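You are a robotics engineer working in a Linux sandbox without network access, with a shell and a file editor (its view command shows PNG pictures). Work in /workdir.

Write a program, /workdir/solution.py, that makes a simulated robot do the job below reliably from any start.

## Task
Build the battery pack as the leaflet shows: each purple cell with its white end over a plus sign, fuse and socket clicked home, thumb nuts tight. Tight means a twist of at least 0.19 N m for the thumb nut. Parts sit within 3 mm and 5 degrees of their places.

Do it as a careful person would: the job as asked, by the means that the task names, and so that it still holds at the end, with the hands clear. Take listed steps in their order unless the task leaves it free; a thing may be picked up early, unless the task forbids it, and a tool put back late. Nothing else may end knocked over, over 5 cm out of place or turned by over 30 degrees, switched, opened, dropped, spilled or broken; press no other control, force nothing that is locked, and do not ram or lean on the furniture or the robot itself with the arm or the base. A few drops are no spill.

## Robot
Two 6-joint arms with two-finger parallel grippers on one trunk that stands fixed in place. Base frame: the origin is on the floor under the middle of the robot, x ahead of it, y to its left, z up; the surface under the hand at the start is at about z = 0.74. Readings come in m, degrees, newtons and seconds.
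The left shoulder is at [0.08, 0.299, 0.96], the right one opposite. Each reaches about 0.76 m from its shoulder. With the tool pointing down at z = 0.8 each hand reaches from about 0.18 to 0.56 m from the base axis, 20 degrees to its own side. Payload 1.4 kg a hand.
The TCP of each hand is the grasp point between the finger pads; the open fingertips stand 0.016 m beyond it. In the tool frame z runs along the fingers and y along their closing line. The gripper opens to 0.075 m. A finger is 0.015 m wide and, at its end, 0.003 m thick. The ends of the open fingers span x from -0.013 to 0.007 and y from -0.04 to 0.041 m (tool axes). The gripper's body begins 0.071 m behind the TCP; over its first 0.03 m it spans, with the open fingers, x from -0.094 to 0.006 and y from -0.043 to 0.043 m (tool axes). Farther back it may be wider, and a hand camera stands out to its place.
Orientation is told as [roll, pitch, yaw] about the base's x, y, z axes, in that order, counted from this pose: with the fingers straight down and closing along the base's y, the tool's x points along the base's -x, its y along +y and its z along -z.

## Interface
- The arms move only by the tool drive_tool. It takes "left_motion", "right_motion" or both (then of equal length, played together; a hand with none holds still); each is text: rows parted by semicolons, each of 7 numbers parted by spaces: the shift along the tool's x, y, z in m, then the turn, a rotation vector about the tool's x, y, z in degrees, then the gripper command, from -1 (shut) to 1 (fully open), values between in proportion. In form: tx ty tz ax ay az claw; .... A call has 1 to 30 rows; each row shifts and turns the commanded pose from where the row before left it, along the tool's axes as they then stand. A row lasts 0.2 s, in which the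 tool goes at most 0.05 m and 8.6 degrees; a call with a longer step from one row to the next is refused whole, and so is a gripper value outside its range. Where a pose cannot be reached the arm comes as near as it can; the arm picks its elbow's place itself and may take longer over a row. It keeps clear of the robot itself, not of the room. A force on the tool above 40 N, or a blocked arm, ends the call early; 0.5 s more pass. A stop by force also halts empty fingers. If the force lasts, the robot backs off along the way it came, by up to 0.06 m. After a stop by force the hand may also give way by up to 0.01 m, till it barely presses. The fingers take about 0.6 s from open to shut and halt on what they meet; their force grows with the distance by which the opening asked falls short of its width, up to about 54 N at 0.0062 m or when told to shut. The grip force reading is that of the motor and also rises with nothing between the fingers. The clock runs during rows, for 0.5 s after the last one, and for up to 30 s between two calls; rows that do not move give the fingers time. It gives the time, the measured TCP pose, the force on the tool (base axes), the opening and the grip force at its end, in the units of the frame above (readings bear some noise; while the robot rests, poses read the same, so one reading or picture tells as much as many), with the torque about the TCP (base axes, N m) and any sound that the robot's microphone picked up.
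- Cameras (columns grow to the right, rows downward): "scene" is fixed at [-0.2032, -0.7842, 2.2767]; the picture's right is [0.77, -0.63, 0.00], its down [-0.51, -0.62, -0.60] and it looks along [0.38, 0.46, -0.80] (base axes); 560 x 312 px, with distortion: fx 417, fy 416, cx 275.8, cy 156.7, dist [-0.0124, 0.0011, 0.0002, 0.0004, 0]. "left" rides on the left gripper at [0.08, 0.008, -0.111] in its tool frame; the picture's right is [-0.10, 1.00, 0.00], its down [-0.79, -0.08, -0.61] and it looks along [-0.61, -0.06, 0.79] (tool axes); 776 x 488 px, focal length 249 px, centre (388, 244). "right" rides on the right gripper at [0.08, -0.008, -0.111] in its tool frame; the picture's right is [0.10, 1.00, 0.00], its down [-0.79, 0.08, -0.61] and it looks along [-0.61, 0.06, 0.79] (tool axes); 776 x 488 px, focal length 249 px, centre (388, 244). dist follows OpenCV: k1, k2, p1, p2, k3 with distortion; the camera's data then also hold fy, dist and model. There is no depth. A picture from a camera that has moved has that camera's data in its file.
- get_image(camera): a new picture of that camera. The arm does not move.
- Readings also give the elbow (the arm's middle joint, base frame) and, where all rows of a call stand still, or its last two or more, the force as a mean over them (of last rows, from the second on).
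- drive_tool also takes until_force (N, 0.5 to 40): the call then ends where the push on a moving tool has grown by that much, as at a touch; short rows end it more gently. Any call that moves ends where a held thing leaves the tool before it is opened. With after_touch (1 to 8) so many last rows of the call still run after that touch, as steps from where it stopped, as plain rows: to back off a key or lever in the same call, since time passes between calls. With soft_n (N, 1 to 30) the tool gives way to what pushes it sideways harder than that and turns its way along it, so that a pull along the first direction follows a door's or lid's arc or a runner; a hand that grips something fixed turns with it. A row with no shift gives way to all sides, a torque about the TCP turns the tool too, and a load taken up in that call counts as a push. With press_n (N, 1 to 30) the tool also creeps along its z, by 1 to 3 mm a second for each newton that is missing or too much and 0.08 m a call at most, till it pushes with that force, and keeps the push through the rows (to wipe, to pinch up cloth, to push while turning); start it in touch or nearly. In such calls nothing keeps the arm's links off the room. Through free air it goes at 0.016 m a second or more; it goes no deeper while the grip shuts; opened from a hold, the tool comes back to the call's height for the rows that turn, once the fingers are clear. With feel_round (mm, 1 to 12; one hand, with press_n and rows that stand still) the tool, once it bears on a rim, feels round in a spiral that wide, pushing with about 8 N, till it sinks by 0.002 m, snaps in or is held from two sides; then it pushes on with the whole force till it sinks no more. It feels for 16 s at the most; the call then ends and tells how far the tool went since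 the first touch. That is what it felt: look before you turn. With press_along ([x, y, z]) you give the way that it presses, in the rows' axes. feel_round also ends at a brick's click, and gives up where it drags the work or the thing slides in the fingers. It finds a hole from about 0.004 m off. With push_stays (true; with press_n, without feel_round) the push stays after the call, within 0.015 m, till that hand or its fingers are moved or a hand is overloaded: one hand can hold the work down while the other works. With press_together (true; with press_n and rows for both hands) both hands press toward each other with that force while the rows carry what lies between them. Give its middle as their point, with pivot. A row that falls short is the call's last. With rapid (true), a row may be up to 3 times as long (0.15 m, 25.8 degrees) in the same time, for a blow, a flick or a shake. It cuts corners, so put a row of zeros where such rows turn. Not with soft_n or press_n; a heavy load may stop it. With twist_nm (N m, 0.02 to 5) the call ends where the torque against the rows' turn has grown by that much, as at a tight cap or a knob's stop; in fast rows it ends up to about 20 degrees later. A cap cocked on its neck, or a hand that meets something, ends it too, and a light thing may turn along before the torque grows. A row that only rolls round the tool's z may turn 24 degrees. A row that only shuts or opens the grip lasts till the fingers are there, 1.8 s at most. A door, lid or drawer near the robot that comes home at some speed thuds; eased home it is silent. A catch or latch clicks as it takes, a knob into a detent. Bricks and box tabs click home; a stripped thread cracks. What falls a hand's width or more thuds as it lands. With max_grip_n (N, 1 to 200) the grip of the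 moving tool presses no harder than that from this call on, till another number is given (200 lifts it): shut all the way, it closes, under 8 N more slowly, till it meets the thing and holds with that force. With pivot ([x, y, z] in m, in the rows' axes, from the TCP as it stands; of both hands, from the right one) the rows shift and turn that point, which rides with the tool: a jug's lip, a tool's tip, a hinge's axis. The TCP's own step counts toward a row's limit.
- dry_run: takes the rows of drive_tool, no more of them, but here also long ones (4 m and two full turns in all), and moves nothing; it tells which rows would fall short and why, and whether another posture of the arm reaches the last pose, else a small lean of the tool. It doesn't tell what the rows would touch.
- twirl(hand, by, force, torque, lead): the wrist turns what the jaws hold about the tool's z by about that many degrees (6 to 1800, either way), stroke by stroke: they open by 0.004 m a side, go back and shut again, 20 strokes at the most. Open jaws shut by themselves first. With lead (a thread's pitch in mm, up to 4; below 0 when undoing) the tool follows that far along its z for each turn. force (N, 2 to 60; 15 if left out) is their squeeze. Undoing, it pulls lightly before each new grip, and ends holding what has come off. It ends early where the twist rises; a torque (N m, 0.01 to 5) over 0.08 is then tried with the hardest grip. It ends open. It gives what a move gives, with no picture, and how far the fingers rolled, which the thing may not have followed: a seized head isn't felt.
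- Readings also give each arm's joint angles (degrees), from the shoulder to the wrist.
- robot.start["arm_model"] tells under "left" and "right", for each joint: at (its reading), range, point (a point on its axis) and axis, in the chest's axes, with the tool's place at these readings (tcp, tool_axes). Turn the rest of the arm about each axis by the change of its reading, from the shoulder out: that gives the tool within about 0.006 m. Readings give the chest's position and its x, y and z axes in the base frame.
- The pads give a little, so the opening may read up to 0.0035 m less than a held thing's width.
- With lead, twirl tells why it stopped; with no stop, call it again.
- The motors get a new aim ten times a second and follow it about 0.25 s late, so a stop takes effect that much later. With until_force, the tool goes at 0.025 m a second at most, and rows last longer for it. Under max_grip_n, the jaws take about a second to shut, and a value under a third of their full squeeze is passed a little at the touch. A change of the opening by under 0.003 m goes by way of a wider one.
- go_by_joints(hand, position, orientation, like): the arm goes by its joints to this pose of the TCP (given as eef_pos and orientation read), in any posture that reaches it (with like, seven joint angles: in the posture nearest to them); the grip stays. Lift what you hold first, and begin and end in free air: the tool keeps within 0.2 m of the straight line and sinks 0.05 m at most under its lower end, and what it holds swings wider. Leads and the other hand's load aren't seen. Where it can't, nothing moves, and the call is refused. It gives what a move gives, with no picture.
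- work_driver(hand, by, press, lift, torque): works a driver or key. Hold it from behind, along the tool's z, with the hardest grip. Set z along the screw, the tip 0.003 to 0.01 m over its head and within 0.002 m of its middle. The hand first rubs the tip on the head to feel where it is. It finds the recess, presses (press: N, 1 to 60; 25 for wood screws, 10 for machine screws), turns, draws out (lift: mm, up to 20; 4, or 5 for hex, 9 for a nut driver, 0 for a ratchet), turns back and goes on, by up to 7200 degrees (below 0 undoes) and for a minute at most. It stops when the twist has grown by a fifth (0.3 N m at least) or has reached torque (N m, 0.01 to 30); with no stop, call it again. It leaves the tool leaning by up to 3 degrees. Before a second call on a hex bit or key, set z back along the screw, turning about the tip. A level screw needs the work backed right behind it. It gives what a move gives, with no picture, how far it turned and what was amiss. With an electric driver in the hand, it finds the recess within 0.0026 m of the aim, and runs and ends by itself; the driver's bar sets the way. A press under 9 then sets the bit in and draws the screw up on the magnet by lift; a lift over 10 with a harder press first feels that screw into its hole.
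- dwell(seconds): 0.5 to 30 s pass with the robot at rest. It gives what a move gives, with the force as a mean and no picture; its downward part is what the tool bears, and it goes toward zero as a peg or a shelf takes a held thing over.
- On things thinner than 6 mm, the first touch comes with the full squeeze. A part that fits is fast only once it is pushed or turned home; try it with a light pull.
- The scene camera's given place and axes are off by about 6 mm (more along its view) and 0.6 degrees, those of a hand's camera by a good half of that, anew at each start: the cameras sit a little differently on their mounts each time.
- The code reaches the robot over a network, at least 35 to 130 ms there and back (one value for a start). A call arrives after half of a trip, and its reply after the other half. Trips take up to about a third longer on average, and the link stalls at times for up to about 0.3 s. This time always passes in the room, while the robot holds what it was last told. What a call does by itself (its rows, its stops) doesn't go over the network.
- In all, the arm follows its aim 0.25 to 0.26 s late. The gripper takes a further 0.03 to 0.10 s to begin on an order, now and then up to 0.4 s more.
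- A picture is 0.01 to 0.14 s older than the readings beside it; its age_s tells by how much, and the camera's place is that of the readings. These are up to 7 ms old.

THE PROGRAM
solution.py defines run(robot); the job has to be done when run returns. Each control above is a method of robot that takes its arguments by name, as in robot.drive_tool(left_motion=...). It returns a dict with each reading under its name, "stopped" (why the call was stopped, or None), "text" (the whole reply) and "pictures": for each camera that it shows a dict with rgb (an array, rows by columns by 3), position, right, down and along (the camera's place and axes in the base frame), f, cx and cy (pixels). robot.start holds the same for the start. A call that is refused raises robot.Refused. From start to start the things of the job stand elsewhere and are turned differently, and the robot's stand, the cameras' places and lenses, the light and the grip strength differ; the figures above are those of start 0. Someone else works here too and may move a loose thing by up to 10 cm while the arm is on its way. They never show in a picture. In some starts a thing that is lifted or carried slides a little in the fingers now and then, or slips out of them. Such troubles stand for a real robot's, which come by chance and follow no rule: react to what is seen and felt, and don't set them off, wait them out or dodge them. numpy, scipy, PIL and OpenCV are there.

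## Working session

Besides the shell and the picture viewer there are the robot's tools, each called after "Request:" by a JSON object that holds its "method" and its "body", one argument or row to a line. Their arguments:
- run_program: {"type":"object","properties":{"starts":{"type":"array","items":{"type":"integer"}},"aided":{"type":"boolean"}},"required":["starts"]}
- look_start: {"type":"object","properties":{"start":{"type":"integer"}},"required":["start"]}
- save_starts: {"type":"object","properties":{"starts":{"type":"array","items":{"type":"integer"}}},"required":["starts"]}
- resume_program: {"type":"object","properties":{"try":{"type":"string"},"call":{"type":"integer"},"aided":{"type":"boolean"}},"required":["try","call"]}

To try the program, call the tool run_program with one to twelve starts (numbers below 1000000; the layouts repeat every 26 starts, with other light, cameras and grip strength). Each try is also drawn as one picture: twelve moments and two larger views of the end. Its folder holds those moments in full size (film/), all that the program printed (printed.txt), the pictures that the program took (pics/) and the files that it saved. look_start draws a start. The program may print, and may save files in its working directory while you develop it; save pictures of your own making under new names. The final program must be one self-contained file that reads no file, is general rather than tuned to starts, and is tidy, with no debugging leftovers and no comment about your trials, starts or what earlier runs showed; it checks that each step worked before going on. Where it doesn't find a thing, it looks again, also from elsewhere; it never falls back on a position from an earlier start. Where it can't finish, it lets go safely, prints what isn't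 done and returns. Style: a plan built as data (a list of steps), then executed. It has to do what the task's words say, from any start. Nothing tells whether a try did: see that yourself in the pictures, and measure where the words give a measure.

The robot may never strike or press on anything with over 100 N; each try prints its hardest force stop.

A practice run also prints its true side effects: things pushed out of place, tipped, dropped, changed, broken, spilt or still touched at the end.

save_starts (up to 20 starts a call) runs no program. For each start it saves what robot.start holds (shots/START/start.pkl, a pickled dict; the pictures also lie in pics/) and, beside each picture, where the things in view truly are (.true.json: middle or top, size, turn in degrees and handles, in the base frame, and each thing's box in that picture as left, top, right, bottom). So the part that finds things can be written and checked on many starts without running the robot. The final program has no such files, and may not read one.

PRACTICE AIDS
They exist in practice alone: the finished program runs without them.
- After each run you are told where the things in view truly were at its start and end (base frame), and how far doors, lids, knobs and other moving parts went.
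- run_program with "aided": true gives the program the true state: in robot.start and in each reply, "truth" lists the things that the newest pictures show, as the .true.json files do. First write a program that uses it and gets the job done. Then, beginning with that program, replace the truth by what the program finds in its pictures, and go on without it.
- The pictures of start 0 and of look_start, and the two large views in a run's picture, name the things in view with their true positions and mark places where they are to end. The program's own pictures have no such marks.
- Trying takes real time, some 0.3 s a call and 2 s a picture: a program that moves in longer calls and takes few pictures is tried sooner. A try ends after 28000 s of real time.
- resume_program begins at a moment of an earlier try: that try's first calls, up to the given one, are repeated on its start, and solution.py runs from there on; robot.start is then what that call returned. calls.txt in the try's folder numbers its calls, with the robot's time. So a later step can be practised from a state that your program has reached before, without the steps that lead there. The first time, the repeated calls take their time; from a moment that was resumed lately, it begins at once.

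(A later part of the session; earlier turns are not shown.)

View /workdir/v/a.png

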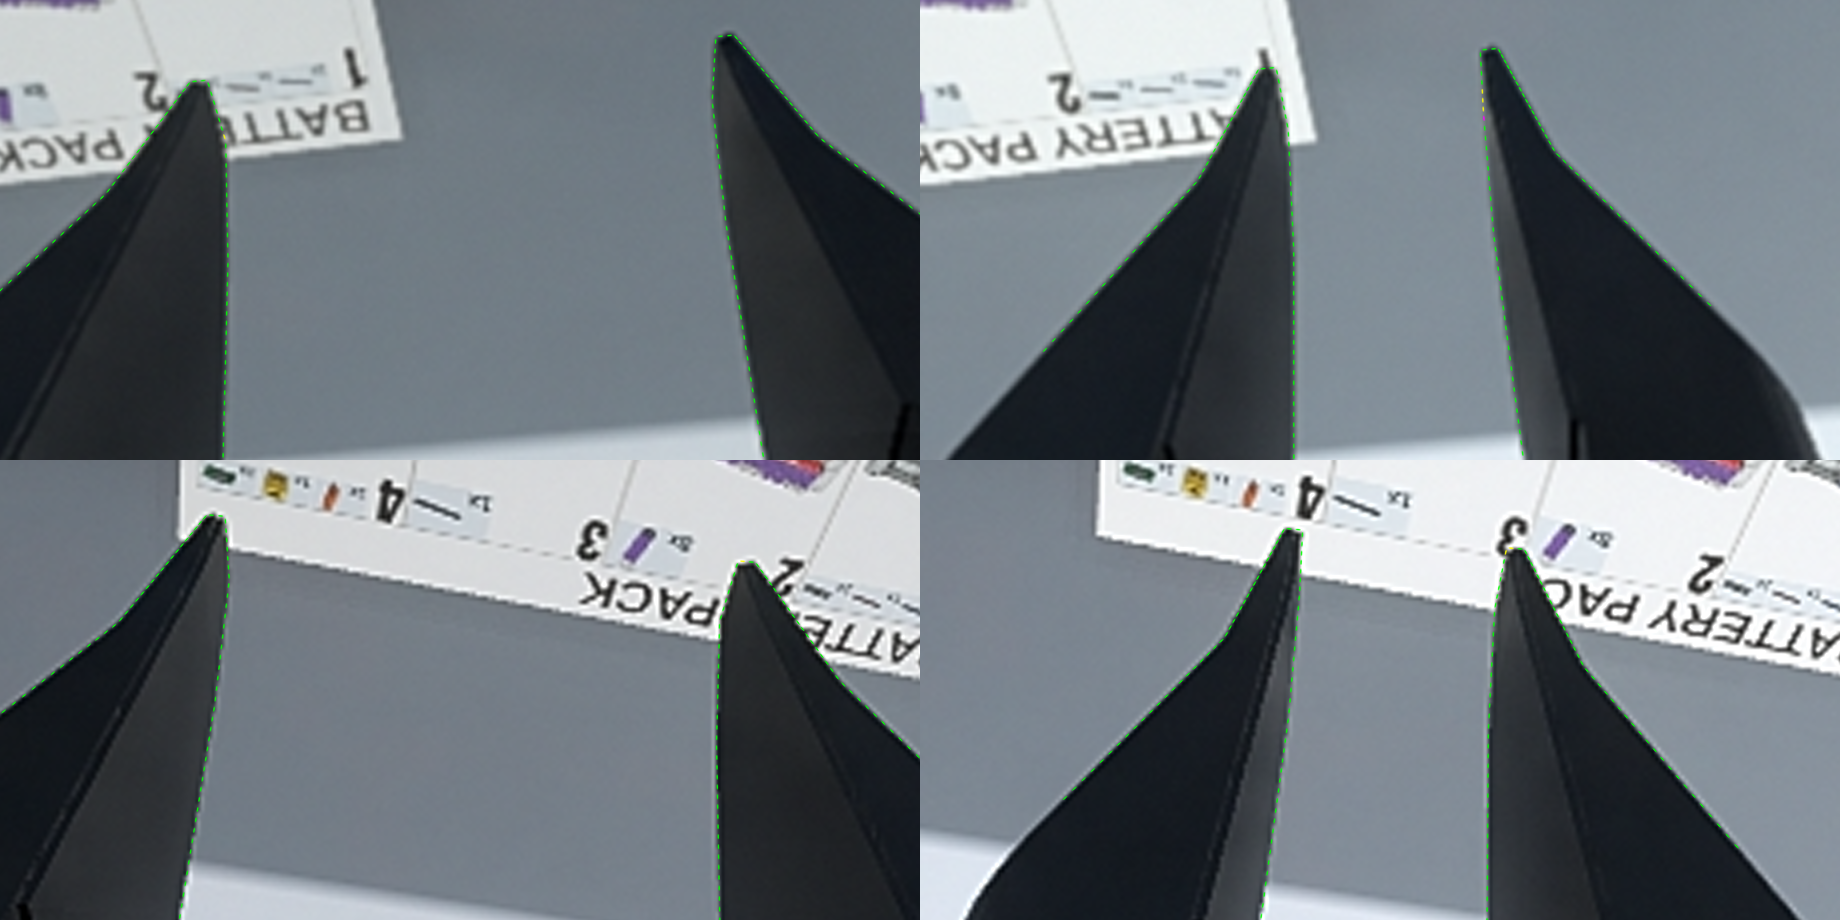

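```bash
cd /workdir; ls; ls dev dev/src runs; cat dev/src/a_geom.py
```

```text
dev
pics
runs
shots
solution.py
start0
v
dev:
__pycache__
ba.py
c0.py
ffit.py
fit1.py
fit2.py
fixba.py
ftri.py
gr.py
h.pkl
hfit.py
kin.py
lib0.py
look.py
m.py
mont.py
ortho.py
src
sw.pkl
sweep.py
tomo.py
v5.pkl

dev/src:
a_geom.py
c_vision.py

runs:
002_start1
003_start0
004_start5
005_start5
006_start5
007_start5
008_start0
import itertools

import cv2
import numpy as np
from scipy.spatial import ConvexHull
from scipy.spatial.transform import Rotation

# ---------------------------------------------------------------- poses
# Lengths are in mm. A pose is a 4 x 4 matrix. Heights count from the bench top.

BENCH_Z = 740.0
X, Y, Z = np.eye(3)


def unit(v):
    return v / (np.linalg.norm(v, axis=-1, keepdims=True) + 1e-12)


def rotation(vector):
    """The matrix of a rotation vector in radians."""
    return cv2.Rodrigues(np.array(vector, float))[0]


def rotvec(matrix):
    return Rotation.from_matrix(matrix[:3, :3]).as_rotvec()


def pose(place=(0, 0, 0), axes=None):
    out = np.eye(4)
    out[:3, 3] = place
    if axes is not None:
        out[:3, :3] = axes
    return out


def shift(x=0.0, y=0.0, z=0.0):
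    return pose((x, y, z))


def turn(axis, degrees):
    return pose(axes=rotation(axis * np.radians(degrees)))


def inv(t):
    return pose(-t[:3, 3] @ t[:3, :3], t[:3, :3].T)


def apply(t, points):
    return np.asarray(points) @ t[:3, :3].T + t[:3, 3]


def nudged(t, delta):
    """The pose shifted by delta[:3] and turned about its own origin by delta[3:] (outer axes)."""
    return pose(t[:3, 3] + delta[:3], rotation(delta[3:]) @ t[:3, :3])


def difference(to, start):
    """The delta for which nudged(start, delta) is `to`."""
    return np.r_[to[:3, 3] - start[:3, 3], rotvec(to[:3, :3] @ start[:3, :3].T)]


def angle_between(a, b):
    return np.degrees(np.arccos(np.clip(unit(a) @ unit(b), -1, 1)))


def heading(v):
    return np.degrees(np.arctan2(v[1], v[0]))


# ---------------------------------------------------------------- solids and shapes

class Solid:
    """A convex body: its bounding planes, and points with tangents along its edges."""

    def __init__(self, planes, colour, points=(), tangents=(), spine=(), radius=0.0):
        self.planes, self.colour, self.radius = np.array(planes, float), colour, radius
        self.points, self.tangents, self.spine = (
            np.reshape(a, (-1, 3)) for a in (points, tangents, spine))


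def along(a, b, step):
    """Evenly spread points between a and b, and the tangent at each."""
    a, b = np.array(a, float), np.array(b, float)
    count = max(1, int(np.linalg.norm(b - a) / step + 0.37))
    share = (np.arange(count)[:, None] + 0.5) / count
    return a + share * (b - a), np.tile(unit(b - a), (count, 1))


def box(x, y, z, colour, step=4.0):
    """A box between the given bounds. With step 0 its edges aren't looked for in pictures."""
    bounds = np.sort([x, y, z], axis=1)
    planes = [[*(s * np.eye(3)[i]), s * bounds[i, k]] for i in range(3) for k, s in enumerate((-1, 1))]
    thick = bounds[:, 1] - bounds[:, 0] > 0.3
    edges = []
    for corner in itertools.product(*[(0, 1) if t else (1,) for t in thick]):
        for i in range(3):
            if step and corner[i] == 0:
                a = bounds[range(3), corner]
                b = a.copy()
                b[i] = bounds[i, 1]
                edges.append(along(a, b, step))
    return Solid(planes, colour, *[np.vstack(e) for e in zip(*edges)])


def rod(axis, middle, radius, ends, colour, step=3.0):
    """A cylinder along axis 0, 1 or 2; `middle` holds the other two coordinates."""
    w = np.eye(3)[axis]
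    u, v = np.delete(np.eye(3), axis, 0)
    foot = middle[0] * u + middle[1] * v

    def ring(count):
        a = np.arange(count)[:, None] * 2 * np.pi / count
        return np.cos(a) * u + np.sin(a) * v

    planes = [[*n, n @ foot + radius * np.cos(np.pi / 16)] for n in ring(16)]
    planes += [[*-w, -min(ends)], [*w, max(ends)]]
    if not step:
        return Solid(planes, colour)
    out = ring(max(10, int(2 * np.pi * radius / step + 0.37)))
    thick = abs(ends[1] - ends[0]) > 0.3
    rims = ends if thick else ends[1:]
    points = np.vstack([foot + e * w + radius * out for e in rims])
    tangents = np.vstack([np.cross(w, out) for _ in rims])
    spine = along(foot + ends[0] * w, foot + ends[1] * w, step)[0] if thick else ()
    solid = Solid(planes, colour, points, tangents, spine, radius)
    solid.axis = w
    return solid


def hull(corners, colour, edges=(), step=2.0):
    """The convex hull of the corners; `edges` lists the pairs of corners to look for."""
    corners = np.array(corners, float)
    equations = ConvexHull(corners).equations * [1, 1, 1, -1]
    planes = equations[np.unique(equations.round(4), axis=0, return_index=True)[1]]
    lines = [along(corners[a], corners[b], step) for a, b in edges]
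    return Solid(planes, colour, *[np.vstack(e) for e in zip(*lines)])


class Shape:
    """A union of solids in a frame of its own."""

    def __init__(self, solids):
        self.solids = solids
        self.colours = np.array([s.colour for s in solids], float)
        self.points = np.vstack([s.points for s in solids])
        self.tangents = np.vstack([s.tangents for s in solids])
        rods = [s for s in solids if len(s.spine)]
        self.spine = np.vstack([np.zeros((0, 7))] + [
            np.c_[s.spine, np.tile([*s.axis, s.radius], (len(s.spine), 1))] for s in rods])
        self.groups = []
        for count in sorted({len(s.planes) for s in solids}):
            index = np.array([i for i, s in enumerate(solids) if len(s.planes) == count])
            planes = np.array([solids[i].planes for i in index], np.float32).transpose(1, 0, 2)
            self.groups.append((index, np.ascontiguousarray(planes)))

    def outline(self, eye):
        """Edge points and tangents, with the contours of the rods as seen from the eye."""
        middle, axis, radius = self.spine[:, :3], self.spine[:, 3:6], self.spine[:, 6:]
        out = eye - middle
        out -= axis * (out * axis).sum(1, keepdims=True)
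        lean = np.minimum(radius / (np.linalg.norm(out, axis=1, keepdims=True) + 1e-9), 1)
        out = unit(out)
        side = np.cross(axis, out) * np.sqrt(1 - lean ** 2)
        contours = [middle + radius * (lean * out + s * side) for s in (1, -1)]
        return np.vstack([self.points] + contours), np.vstack([self.tangents, axis, axis])

    def cast(self, eye, rays):
        """For each ray from the eye: the multiple of it to the first hit, the solid, the normal."""
        rays = rays.astype(np.float32)
        each = np.arange(len(rays))
        reach, solid, normal = np.full(len(rays), np.inf), np.zeros(len(rays), int), np.zeros_like(rays)
        for index, planes in self.groups:
            room = (planes[..., 3] - planes[..., :3] @ eye.astype(np.float32))[..., None]
            rate = (planes[..., :3].reshape(-1, 3) @ rays.T).reshape(*planes.shape[:2], -1)
            rate[rate == 0] = 1e-9
            cross = room / rate
            entries = np.where(rate < 0, cross, np.float32(0))
            enter = entries.max(0)
            leave = np.where(rate > 0, cross, np.float32(np.inf)).min(0)
            enter[(enter > leave) | (enter <= 0)] = np.inf
            first = enter.argmin(0)
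            hit = each[enter[first, each] < reach]
            reach[hit], solid[hit] = enter[first[hit], hit], index[first[hit]]
            normal[hit] = planes[entries[:, first[hit], hit].argmax(0), first[hit], :3]
        return reach, solid, normal

    def distance(self, points):
        """A lower bound of each point's distance from the shape; below zero inside it."""
        points = np.c_[points, -np.ones(len(points))].astype(np.float32)
        return np.min([(planes.reshape(-1, 4) @ points.T).reshape(*planes.shape[:2], -1).max(0).min(0)
                       for _, planes in self.groups], axis=0)
```

```bash
cd /workdir; cat dev/src/c_vision.py; cat dev/kin.py; cat dev/lib0.py; cat dev/m.py
```

```text
from a_geom import *  # dev

# ---------------------------------------------------------------- fitting shapes to pictures

BENCH_COLOUR = (110, 150, 185)


class View:
    """A picture, with the camera's pose and the shapes of the hand that hide part of it."""

    def __init__(self, picture, camera):
        self.rgb = picture["rgb"]
        self.smooth = cv2.GaussianBlur(self.rgb.astype(np.float32), (0, 0), 0.6)
        self.focal = picture["f"]
        self.centre = np.array([picture["cx"], picture["cy"]]) - 0.5
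        self.camera = camera
        self.riders = []

    def pixels(self, local):
        return local[..., :2] / np.maximum(local[..., 2:], 1e-6) * self.focal + self.centre

    def project(self, points):
        return self.pixels(apply(inv(self.camera), points))

    def rays(self, pixels):
        flat = (np.asarray(pixels) - self.centre) / self.focal
        return np.concatenate([flat, np.ones_like(flat[..., :1])], -1)

    def on_level(self, pixels, height):
        """Where the pixels' rays meet the level plane at that height."""
        rays = self.rays(pixels) @ self.camera[:3, :3].T
        return self.camera[:3, 3] + rays * (height - self.camera[2, 3]) / np.minimum(rays[..., 2:], -1e-6)

    def inside(self, pixels, margin=3):
        return ((pixels > margin) & (pixels < np.array(self.rgb.shape[1::-1]) - 1 - margin)).all(-1)

    def sample(self, pixels):
        grid = pixels.astype(np.float32)
        return cv2.remap(self.smooth, grid[..., 0], grid[..., 1], cv2.INTER_LINEAR,
                         borderMode=cv2.BORDER_REPLICATE)

    def trace(self, bodies, rays):
        """Depth, expected colour and body number for rays in the camera's frame."""
        depth, which = np.full(len(rays), np.inf), np.full(len(rays), -1)
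        colour = np.tile(np.array(BENCH_COLOUR, float), (len(rays), 1))
        bodies = list(bodies) + [(shape, self.camera @ at) for shape, at in self.riders]
        for number, (shape, at) in enumerate(bodies):
            eye = inv(at) @ self.camera
            reach, solid, normal = shape.cast(eye[:3, 3], rays @ eye[:3, :3].T)
            hit = reach < depth
            depth[hit], which[hit] = reach[hit], number
            colour[hit] = shape.colours[solid[hit]] * (0.7 + 0.3 * normal[hit] @ at[2, :3])[:, None]
        return depth, colour, which


class Edges:
    """The edges of one body that a view should show, and the step in colour across each."""

    def __init__(self, view, shape, at, others=(), most=700):
        self.view = view
        seen = inv(view.camera) @ at
        points, tangents = shape.outline(inv(seen)[:3, 3])
        local = apply(seen, points)
        keep = np.flatnonzero((local[:, 2] > 25) & view.inside(view.pixels(local)))
        keep = np.random.default_rng(0).permutation(keep)[:4 * most]
        bodies = [(shape, at)] + list(others)
        depth = view.trace(bodies, local[keep] / local[keep, 2:])[0]
        keep = keep[depth > local[keep, 2] - 0.08]
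        pixels = view.pixels(local[keep])
        run = view.pixels(local[keep] + 0.1 * tangents[keep] @ seen[:3, :3].T) - pixels
        normals = unit(run[:, ::-1] * [1, -1])
        probes = np.vstack([pixels + normals, pixels - normals])
        depth, colour, which = (a.reshape(2, len(keep), *a.shape[1:])
                                for a in view.trace(bodies, view.rays(probes)))
        step = colour[0] - colour[1]
        covered = ((which > 0) & (depth < local[keep, 2] - 1.5)).any(0)
        good = np.flatnonzero((np.linalg.norm(step, axis=1) > 40) & ~covered & (which == 0).any(0))[:most]
        self.index = keep[good]
        self.points, self.normals, self.step = points[self.index], normals[good], step[good]
        self.found, self.weight = pixels[good], np.zeros(len(good))

    def search(self, at, reach):
        """Finds each edge within `reach` pixels of where the pose puts it."""
        if not len(self.points):
            return
        pixels = self.view.project(apply(at, self.points))
        offsets = np.arange(-reach - 1, reach + 1.1, 0.5)
        profile = self.view.sample(pixels[:, None] + offsets[:, None] * self.normals[:, None])
        change = profile[:, 2:] - profile[:, :-2]
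        slope = (change * unit(self.step)[:, None]).sum(2)
        slope *= np.clip(slope / (np.linalg.norm(change, axis=2) + 1e-6) / 0.7, 0, 1)
        before, here, after = slope[:, :-2], slope[:, 1:-1], slope[:, 2:]
        offsets = offsets[2:-2]
        full = 0.3 * np.linalg.norm(self.step, axis=1, keepdims=True)
        strength = np.minimum(here / full, 1) * ((here > before) & (here >= after) & (here > 4))
        peak = (strength * np.exp(-0.7 * (offsets / reach) ** 2)).argmax(1)
        pick = np.arange(len(peak)), peak
        bend = np.minimum(before[pick] - 2 * here[pick] + after[pick], -1e-6)
        fine = np.clip(0.25 * (before[pick] - after[pick]) / bend, -0.3, 0.3)
        self.found = pixels + (offsets[peak] + fine)[:, None] * self.normals
        self.weight = np.clip((strength[pick] - 0.15) / 0.5, 0, 1)

    def misses(self, at):
        return ((self.view.project(apply(at, self.points)) - self.found) * self.normals).sum(1)

    def equations(self, at, scale):
        """Robust normal equations for a nudge of the body's pose."""
        world = apply(at, self.points)
        local = apply(inv(self.view.camera), world)
        slant = (self.normals * local[:, :2]).sum(1) / local[:, 2]
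        rate = (np.c_[self.normals, -slant] * self.view.focal / local[:, 2:]) @ self.view.camera[:3, :3].T
        jacobian = np.c_[rate, np.cross(world - at[:3, 3], rate)]
        miss = self.misses(at)
        weight = self.weight / (1 + (miss / scale) ** 2) ** 2
        return (jacobian.T * weight) @ jacobian, -(jacobian.T * weight) @ miss

    def support(self, at):
        return (self.weight / (1 + (self.misses(at) / 0.9) ** 4)).sum()


def stiffness(mm, degrees, axes=np.eye(3)):
    """The information matrix of a pose that is known to so many mm and degrees along the axes."""
    spread = np.r_[np.ones(3) * mm, np.radians(np.ones(3) * degrees)]
    frame = np.kron(np.eye(2), axes)
    return frame @ np.diag(spread ** -2.0) @ frame.T


class Fit:
    """The pose of a shape that best matches the edges in the views, starting from a guess."""

    def __init__(self, views, shape, guess, prior, others=(), reaches=(6, 3, 1.5), most=700):
        at = guess
        for stage, reach in enumerate(reaches):
            if stage == 0 or np.abs(difference(at, traced) * [1, 1, 1, 40, 40, 40]).max() > 1:
                traced = at
                self.edges = [Edges(view, shape, at, others, most) for view in views]
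            for _ in range(2):
                for edges in self.edges:
                    edges.search(at, reach)
                for scale in (0.8 * reach, 0.5 * reach):
                    terms = [edges.equations(at, scale) for edges in self.edges]
                    self.information = sum(t[0] for t in terms)
                    pull = sum(t[1] for t in terms) + prior @ difference(guess, at)
                    at = nudged(at, np.linalg.solve(self.information + prior, pull))
        self.pose = at
        self.count = sum(len(edges.points) for edges in self.edges)
        self.support = sum(edges.support(at) for edges in self.edges)
        self.share = self.support / max(self.count, 1)
import numpy as np
from scipy.spatial.transform import Rotation as Rot
from lib0 import *
J=[0,1,3,4,5,6]
def rot(a,th):
    K=np.array([[0,-a[2],a[1]],[a[2],0,-a[0]],[-a[1],a[0],0]]); return np.eye(3)+np.sin(th)*K+(1-np.cos(th))*K@K
class Arm:
    def __init__(s,start,h):
        m=start['arm_model'][h]; c=np.array(start['chest position'])
        s.q0=np.radians(np.array(m['at'])[J]); s.rng=np.radians(np.array(m['range'])[J])
        s.pt=np.array(m['point'])[J]+c; s.ax=np.array(m['axis'])[J]; s.ax/=np.linalg.norm(s.ax,axis=1)[:,None]
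        s.p0=np.array(m['tcp'])+c; s.R0=Rot.from_matrix(np.array(m['tool_axes']).T).as_matrix()
    def fk(s,q,jac=False):
        R=np.eye(3);t=np.zeros(3);A=[];P=[]
        for i in range(6):
            A.append(R@s.ax[i]);P.append(R@s.pt[i]+t)
            Q=rot(s.ax[i],q[i]-s.q0[i]); t=t+R@(s.pt[i]-Q@s.pt[i]); R=R@Q
        p=R@s.p0+t
        if jac:
            A=np.array(A);P=np.array(P); return p,R@s.R0,np.vstack([np.cross(A,p-P).T,A.T]),A,P
        return p,R@s.R0
    def ik(s,p,R,q=None,margin=0):
        q=(s.q0 if q is None else q).copy(); W=np.array([1,1,1,.2,.2,.2])
        for it in range(60):
            a,A,Jm,_,_=s.fk(q,True); e=np.r_[p-a,Rot.from_matrix(R@A.T).as_rotvec()]*W
            if np.abs(e).max()<2e-5: break
            Jm=Jm*W[:,None]; d=np.linalg.solve(Jm.T@Jm+1e-5*np.eye(6),Jm.T@e); d*=min(1,.4/np.abs(d).max())
            q=np.clip(q+d,s.rng[:,0]+margin,s.rng[:,1]-margin)
        return q,np.linalg.norm(e)
import numpy as np, pickle, time, os
from scipy.spatial.transform import Rotation as Rot
R0=np.diag([-1.,1,-1])
def rpy2R(o): return Rot.from_euler('xyz',o,degrees=True).as_matrix()@R0
def R2rpy(R): return Rot.from_matrix(R@R0).as_euler('xyz',degrees=True)
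class Bot:
    def __init__(s,robot):
        s.r=robot; s.last=robot.start; s.log=[]; s.claw={'left':1,'right':1}
        s.cmd={h:s.pose(h) for h in('left','right')}
    def pose(s,h): return np.array(s.last[h+'_eef_pos']),rpy2R(s.last[h+'_orientation'])
    def rec(s,name,kw,r):
        if 'left_eef_pos' in r: s.last=r
        s.log.append((name,kw,r)); return r
    def call(s,name,**kw): return s.rec(name,kw,getattr(s.r,name)(**kw))
    def rows(s,p0,Ra,p1,Rb,claw,step=.04,ang=8,n=1):
        rv=Rot.from_matrix(Ra.T@Rb).as_rotvec(degrees=True)
        n=max(n,int(np.ceil(np.linalg.norm(p1-p0)/step)),int(np.ceil(np.linalg.norm(rv)/ang)))
        out=[];R=Ra
        for i in range(n):
            t=R.T@(p1-p0)/n; out.append([*t,*(rv/n),claw]); R=R@Rot.from_rotvec(rv/n,degrees=True).as_matrix()
        return out
    def txt(s,rows): return '; '.join(' '.join('%.5f'%v for v in r) for r in rows)
    def move(s,h,p,o,frm='cmd',hold=0,**kw):
        R=rpy2R(o) if np.ndim(o)==1 else o; p=np.array(p,float)
        a=s.cmd[h] if frm=='cmd' else s.pose(h)
        rk={k:kw.pop(k) for k in('step','ang','n') if k in kw}
        rows=s.rows(*a,p,R,s.claw[h],**rk)+[[0]*6+[s.claw[h]]]*hold
        r=s.call('drive_tool',**{h+'_motion':s.txt(rows)},**kw); s.cmd[h]=(p,R)
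        q,Q=s.pose(h)
        print(h,'cmd',p.round(4),R2rpy(R).round(1),'err mm',((q-p)*1e3).round(1),'deg',Rot.from_matrix(Q@R.T).as_rotvec(degrees=True).round(1),'F',r[h+'_wrist_force'],'t',r['clock'],r['stopped'],list(r.get('pictures',{})))
        return r
    def pic(s,c):
        return s.call('get_image',camera=c)
    def save(s,n='log.pkl'): pickle.dump(s.log,open(n,'wb'))
def go(b,h,p,R,hold=2):
    a=b.cmd[h]; rows=b.rows(*a,np.array(p),R,b.claw[h])+[[0]*6+[b.claw[h]]]*hold
    for i in range(0,len(rows),30): r=b.call('drive_tool',**{h+'_motion':b.txt(rows[i:i+30])})
    b.cmd[h]=(np.array(p),R); b.log[-1][1]['cmd']=b.cmd[h]
    e=np.linalg.norm(b.pose(h)[0]-p)
    if e>.012 or r['stopped']: print('off',h,p,R2rpy(R),e,r['stopped']); b.cmd[h]=b.pose(h)
import sys,cv2,numpy as np
# usage: m.py out scale cols file[:x0,y0,x1,y1][:r] ...
out,sc,cols=sys.argv[1],float(sys.argv[2]),int(sys.argv[3]); ims=[]
for a in sys.argv[4:]:
    p=a.split(':'); im=cv2.imread(p[0])
    if len(p)>1 and p[1]:
        x0,y0,x1,y1=map(int,p[1].split(',')); im=im[y0:y1,x0:x1]
    if len(p)>2: im=im[::-1,::-1]
    im=cv2.resize(im,None,fx=sc,fy=sc,interpolation=cv2.INTER_CUBIC if sc>1 else cv2.INTER_AREA)
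    cv2.putText(im,p[0].split('/')[-1][:-4],(3,14),0,.5,(0,255,255),1); ims.append(im)
H=max(i.shape[0] for i in ims);W=max(i.shape[1] for i in ims)
ims=[np.pad(i,((0,H-i.shape[0]),(0,W-i.shape[1]),(0,0))) for i in ims]
while len(ims)%cols: ims.append(ims[0]*0)
cv2.imwrite('/workdir/v/'+out+'.png',np.vstack([np.hstack(ims[i:i+cols]) for i in range(0,len(ims),cols)]))
```

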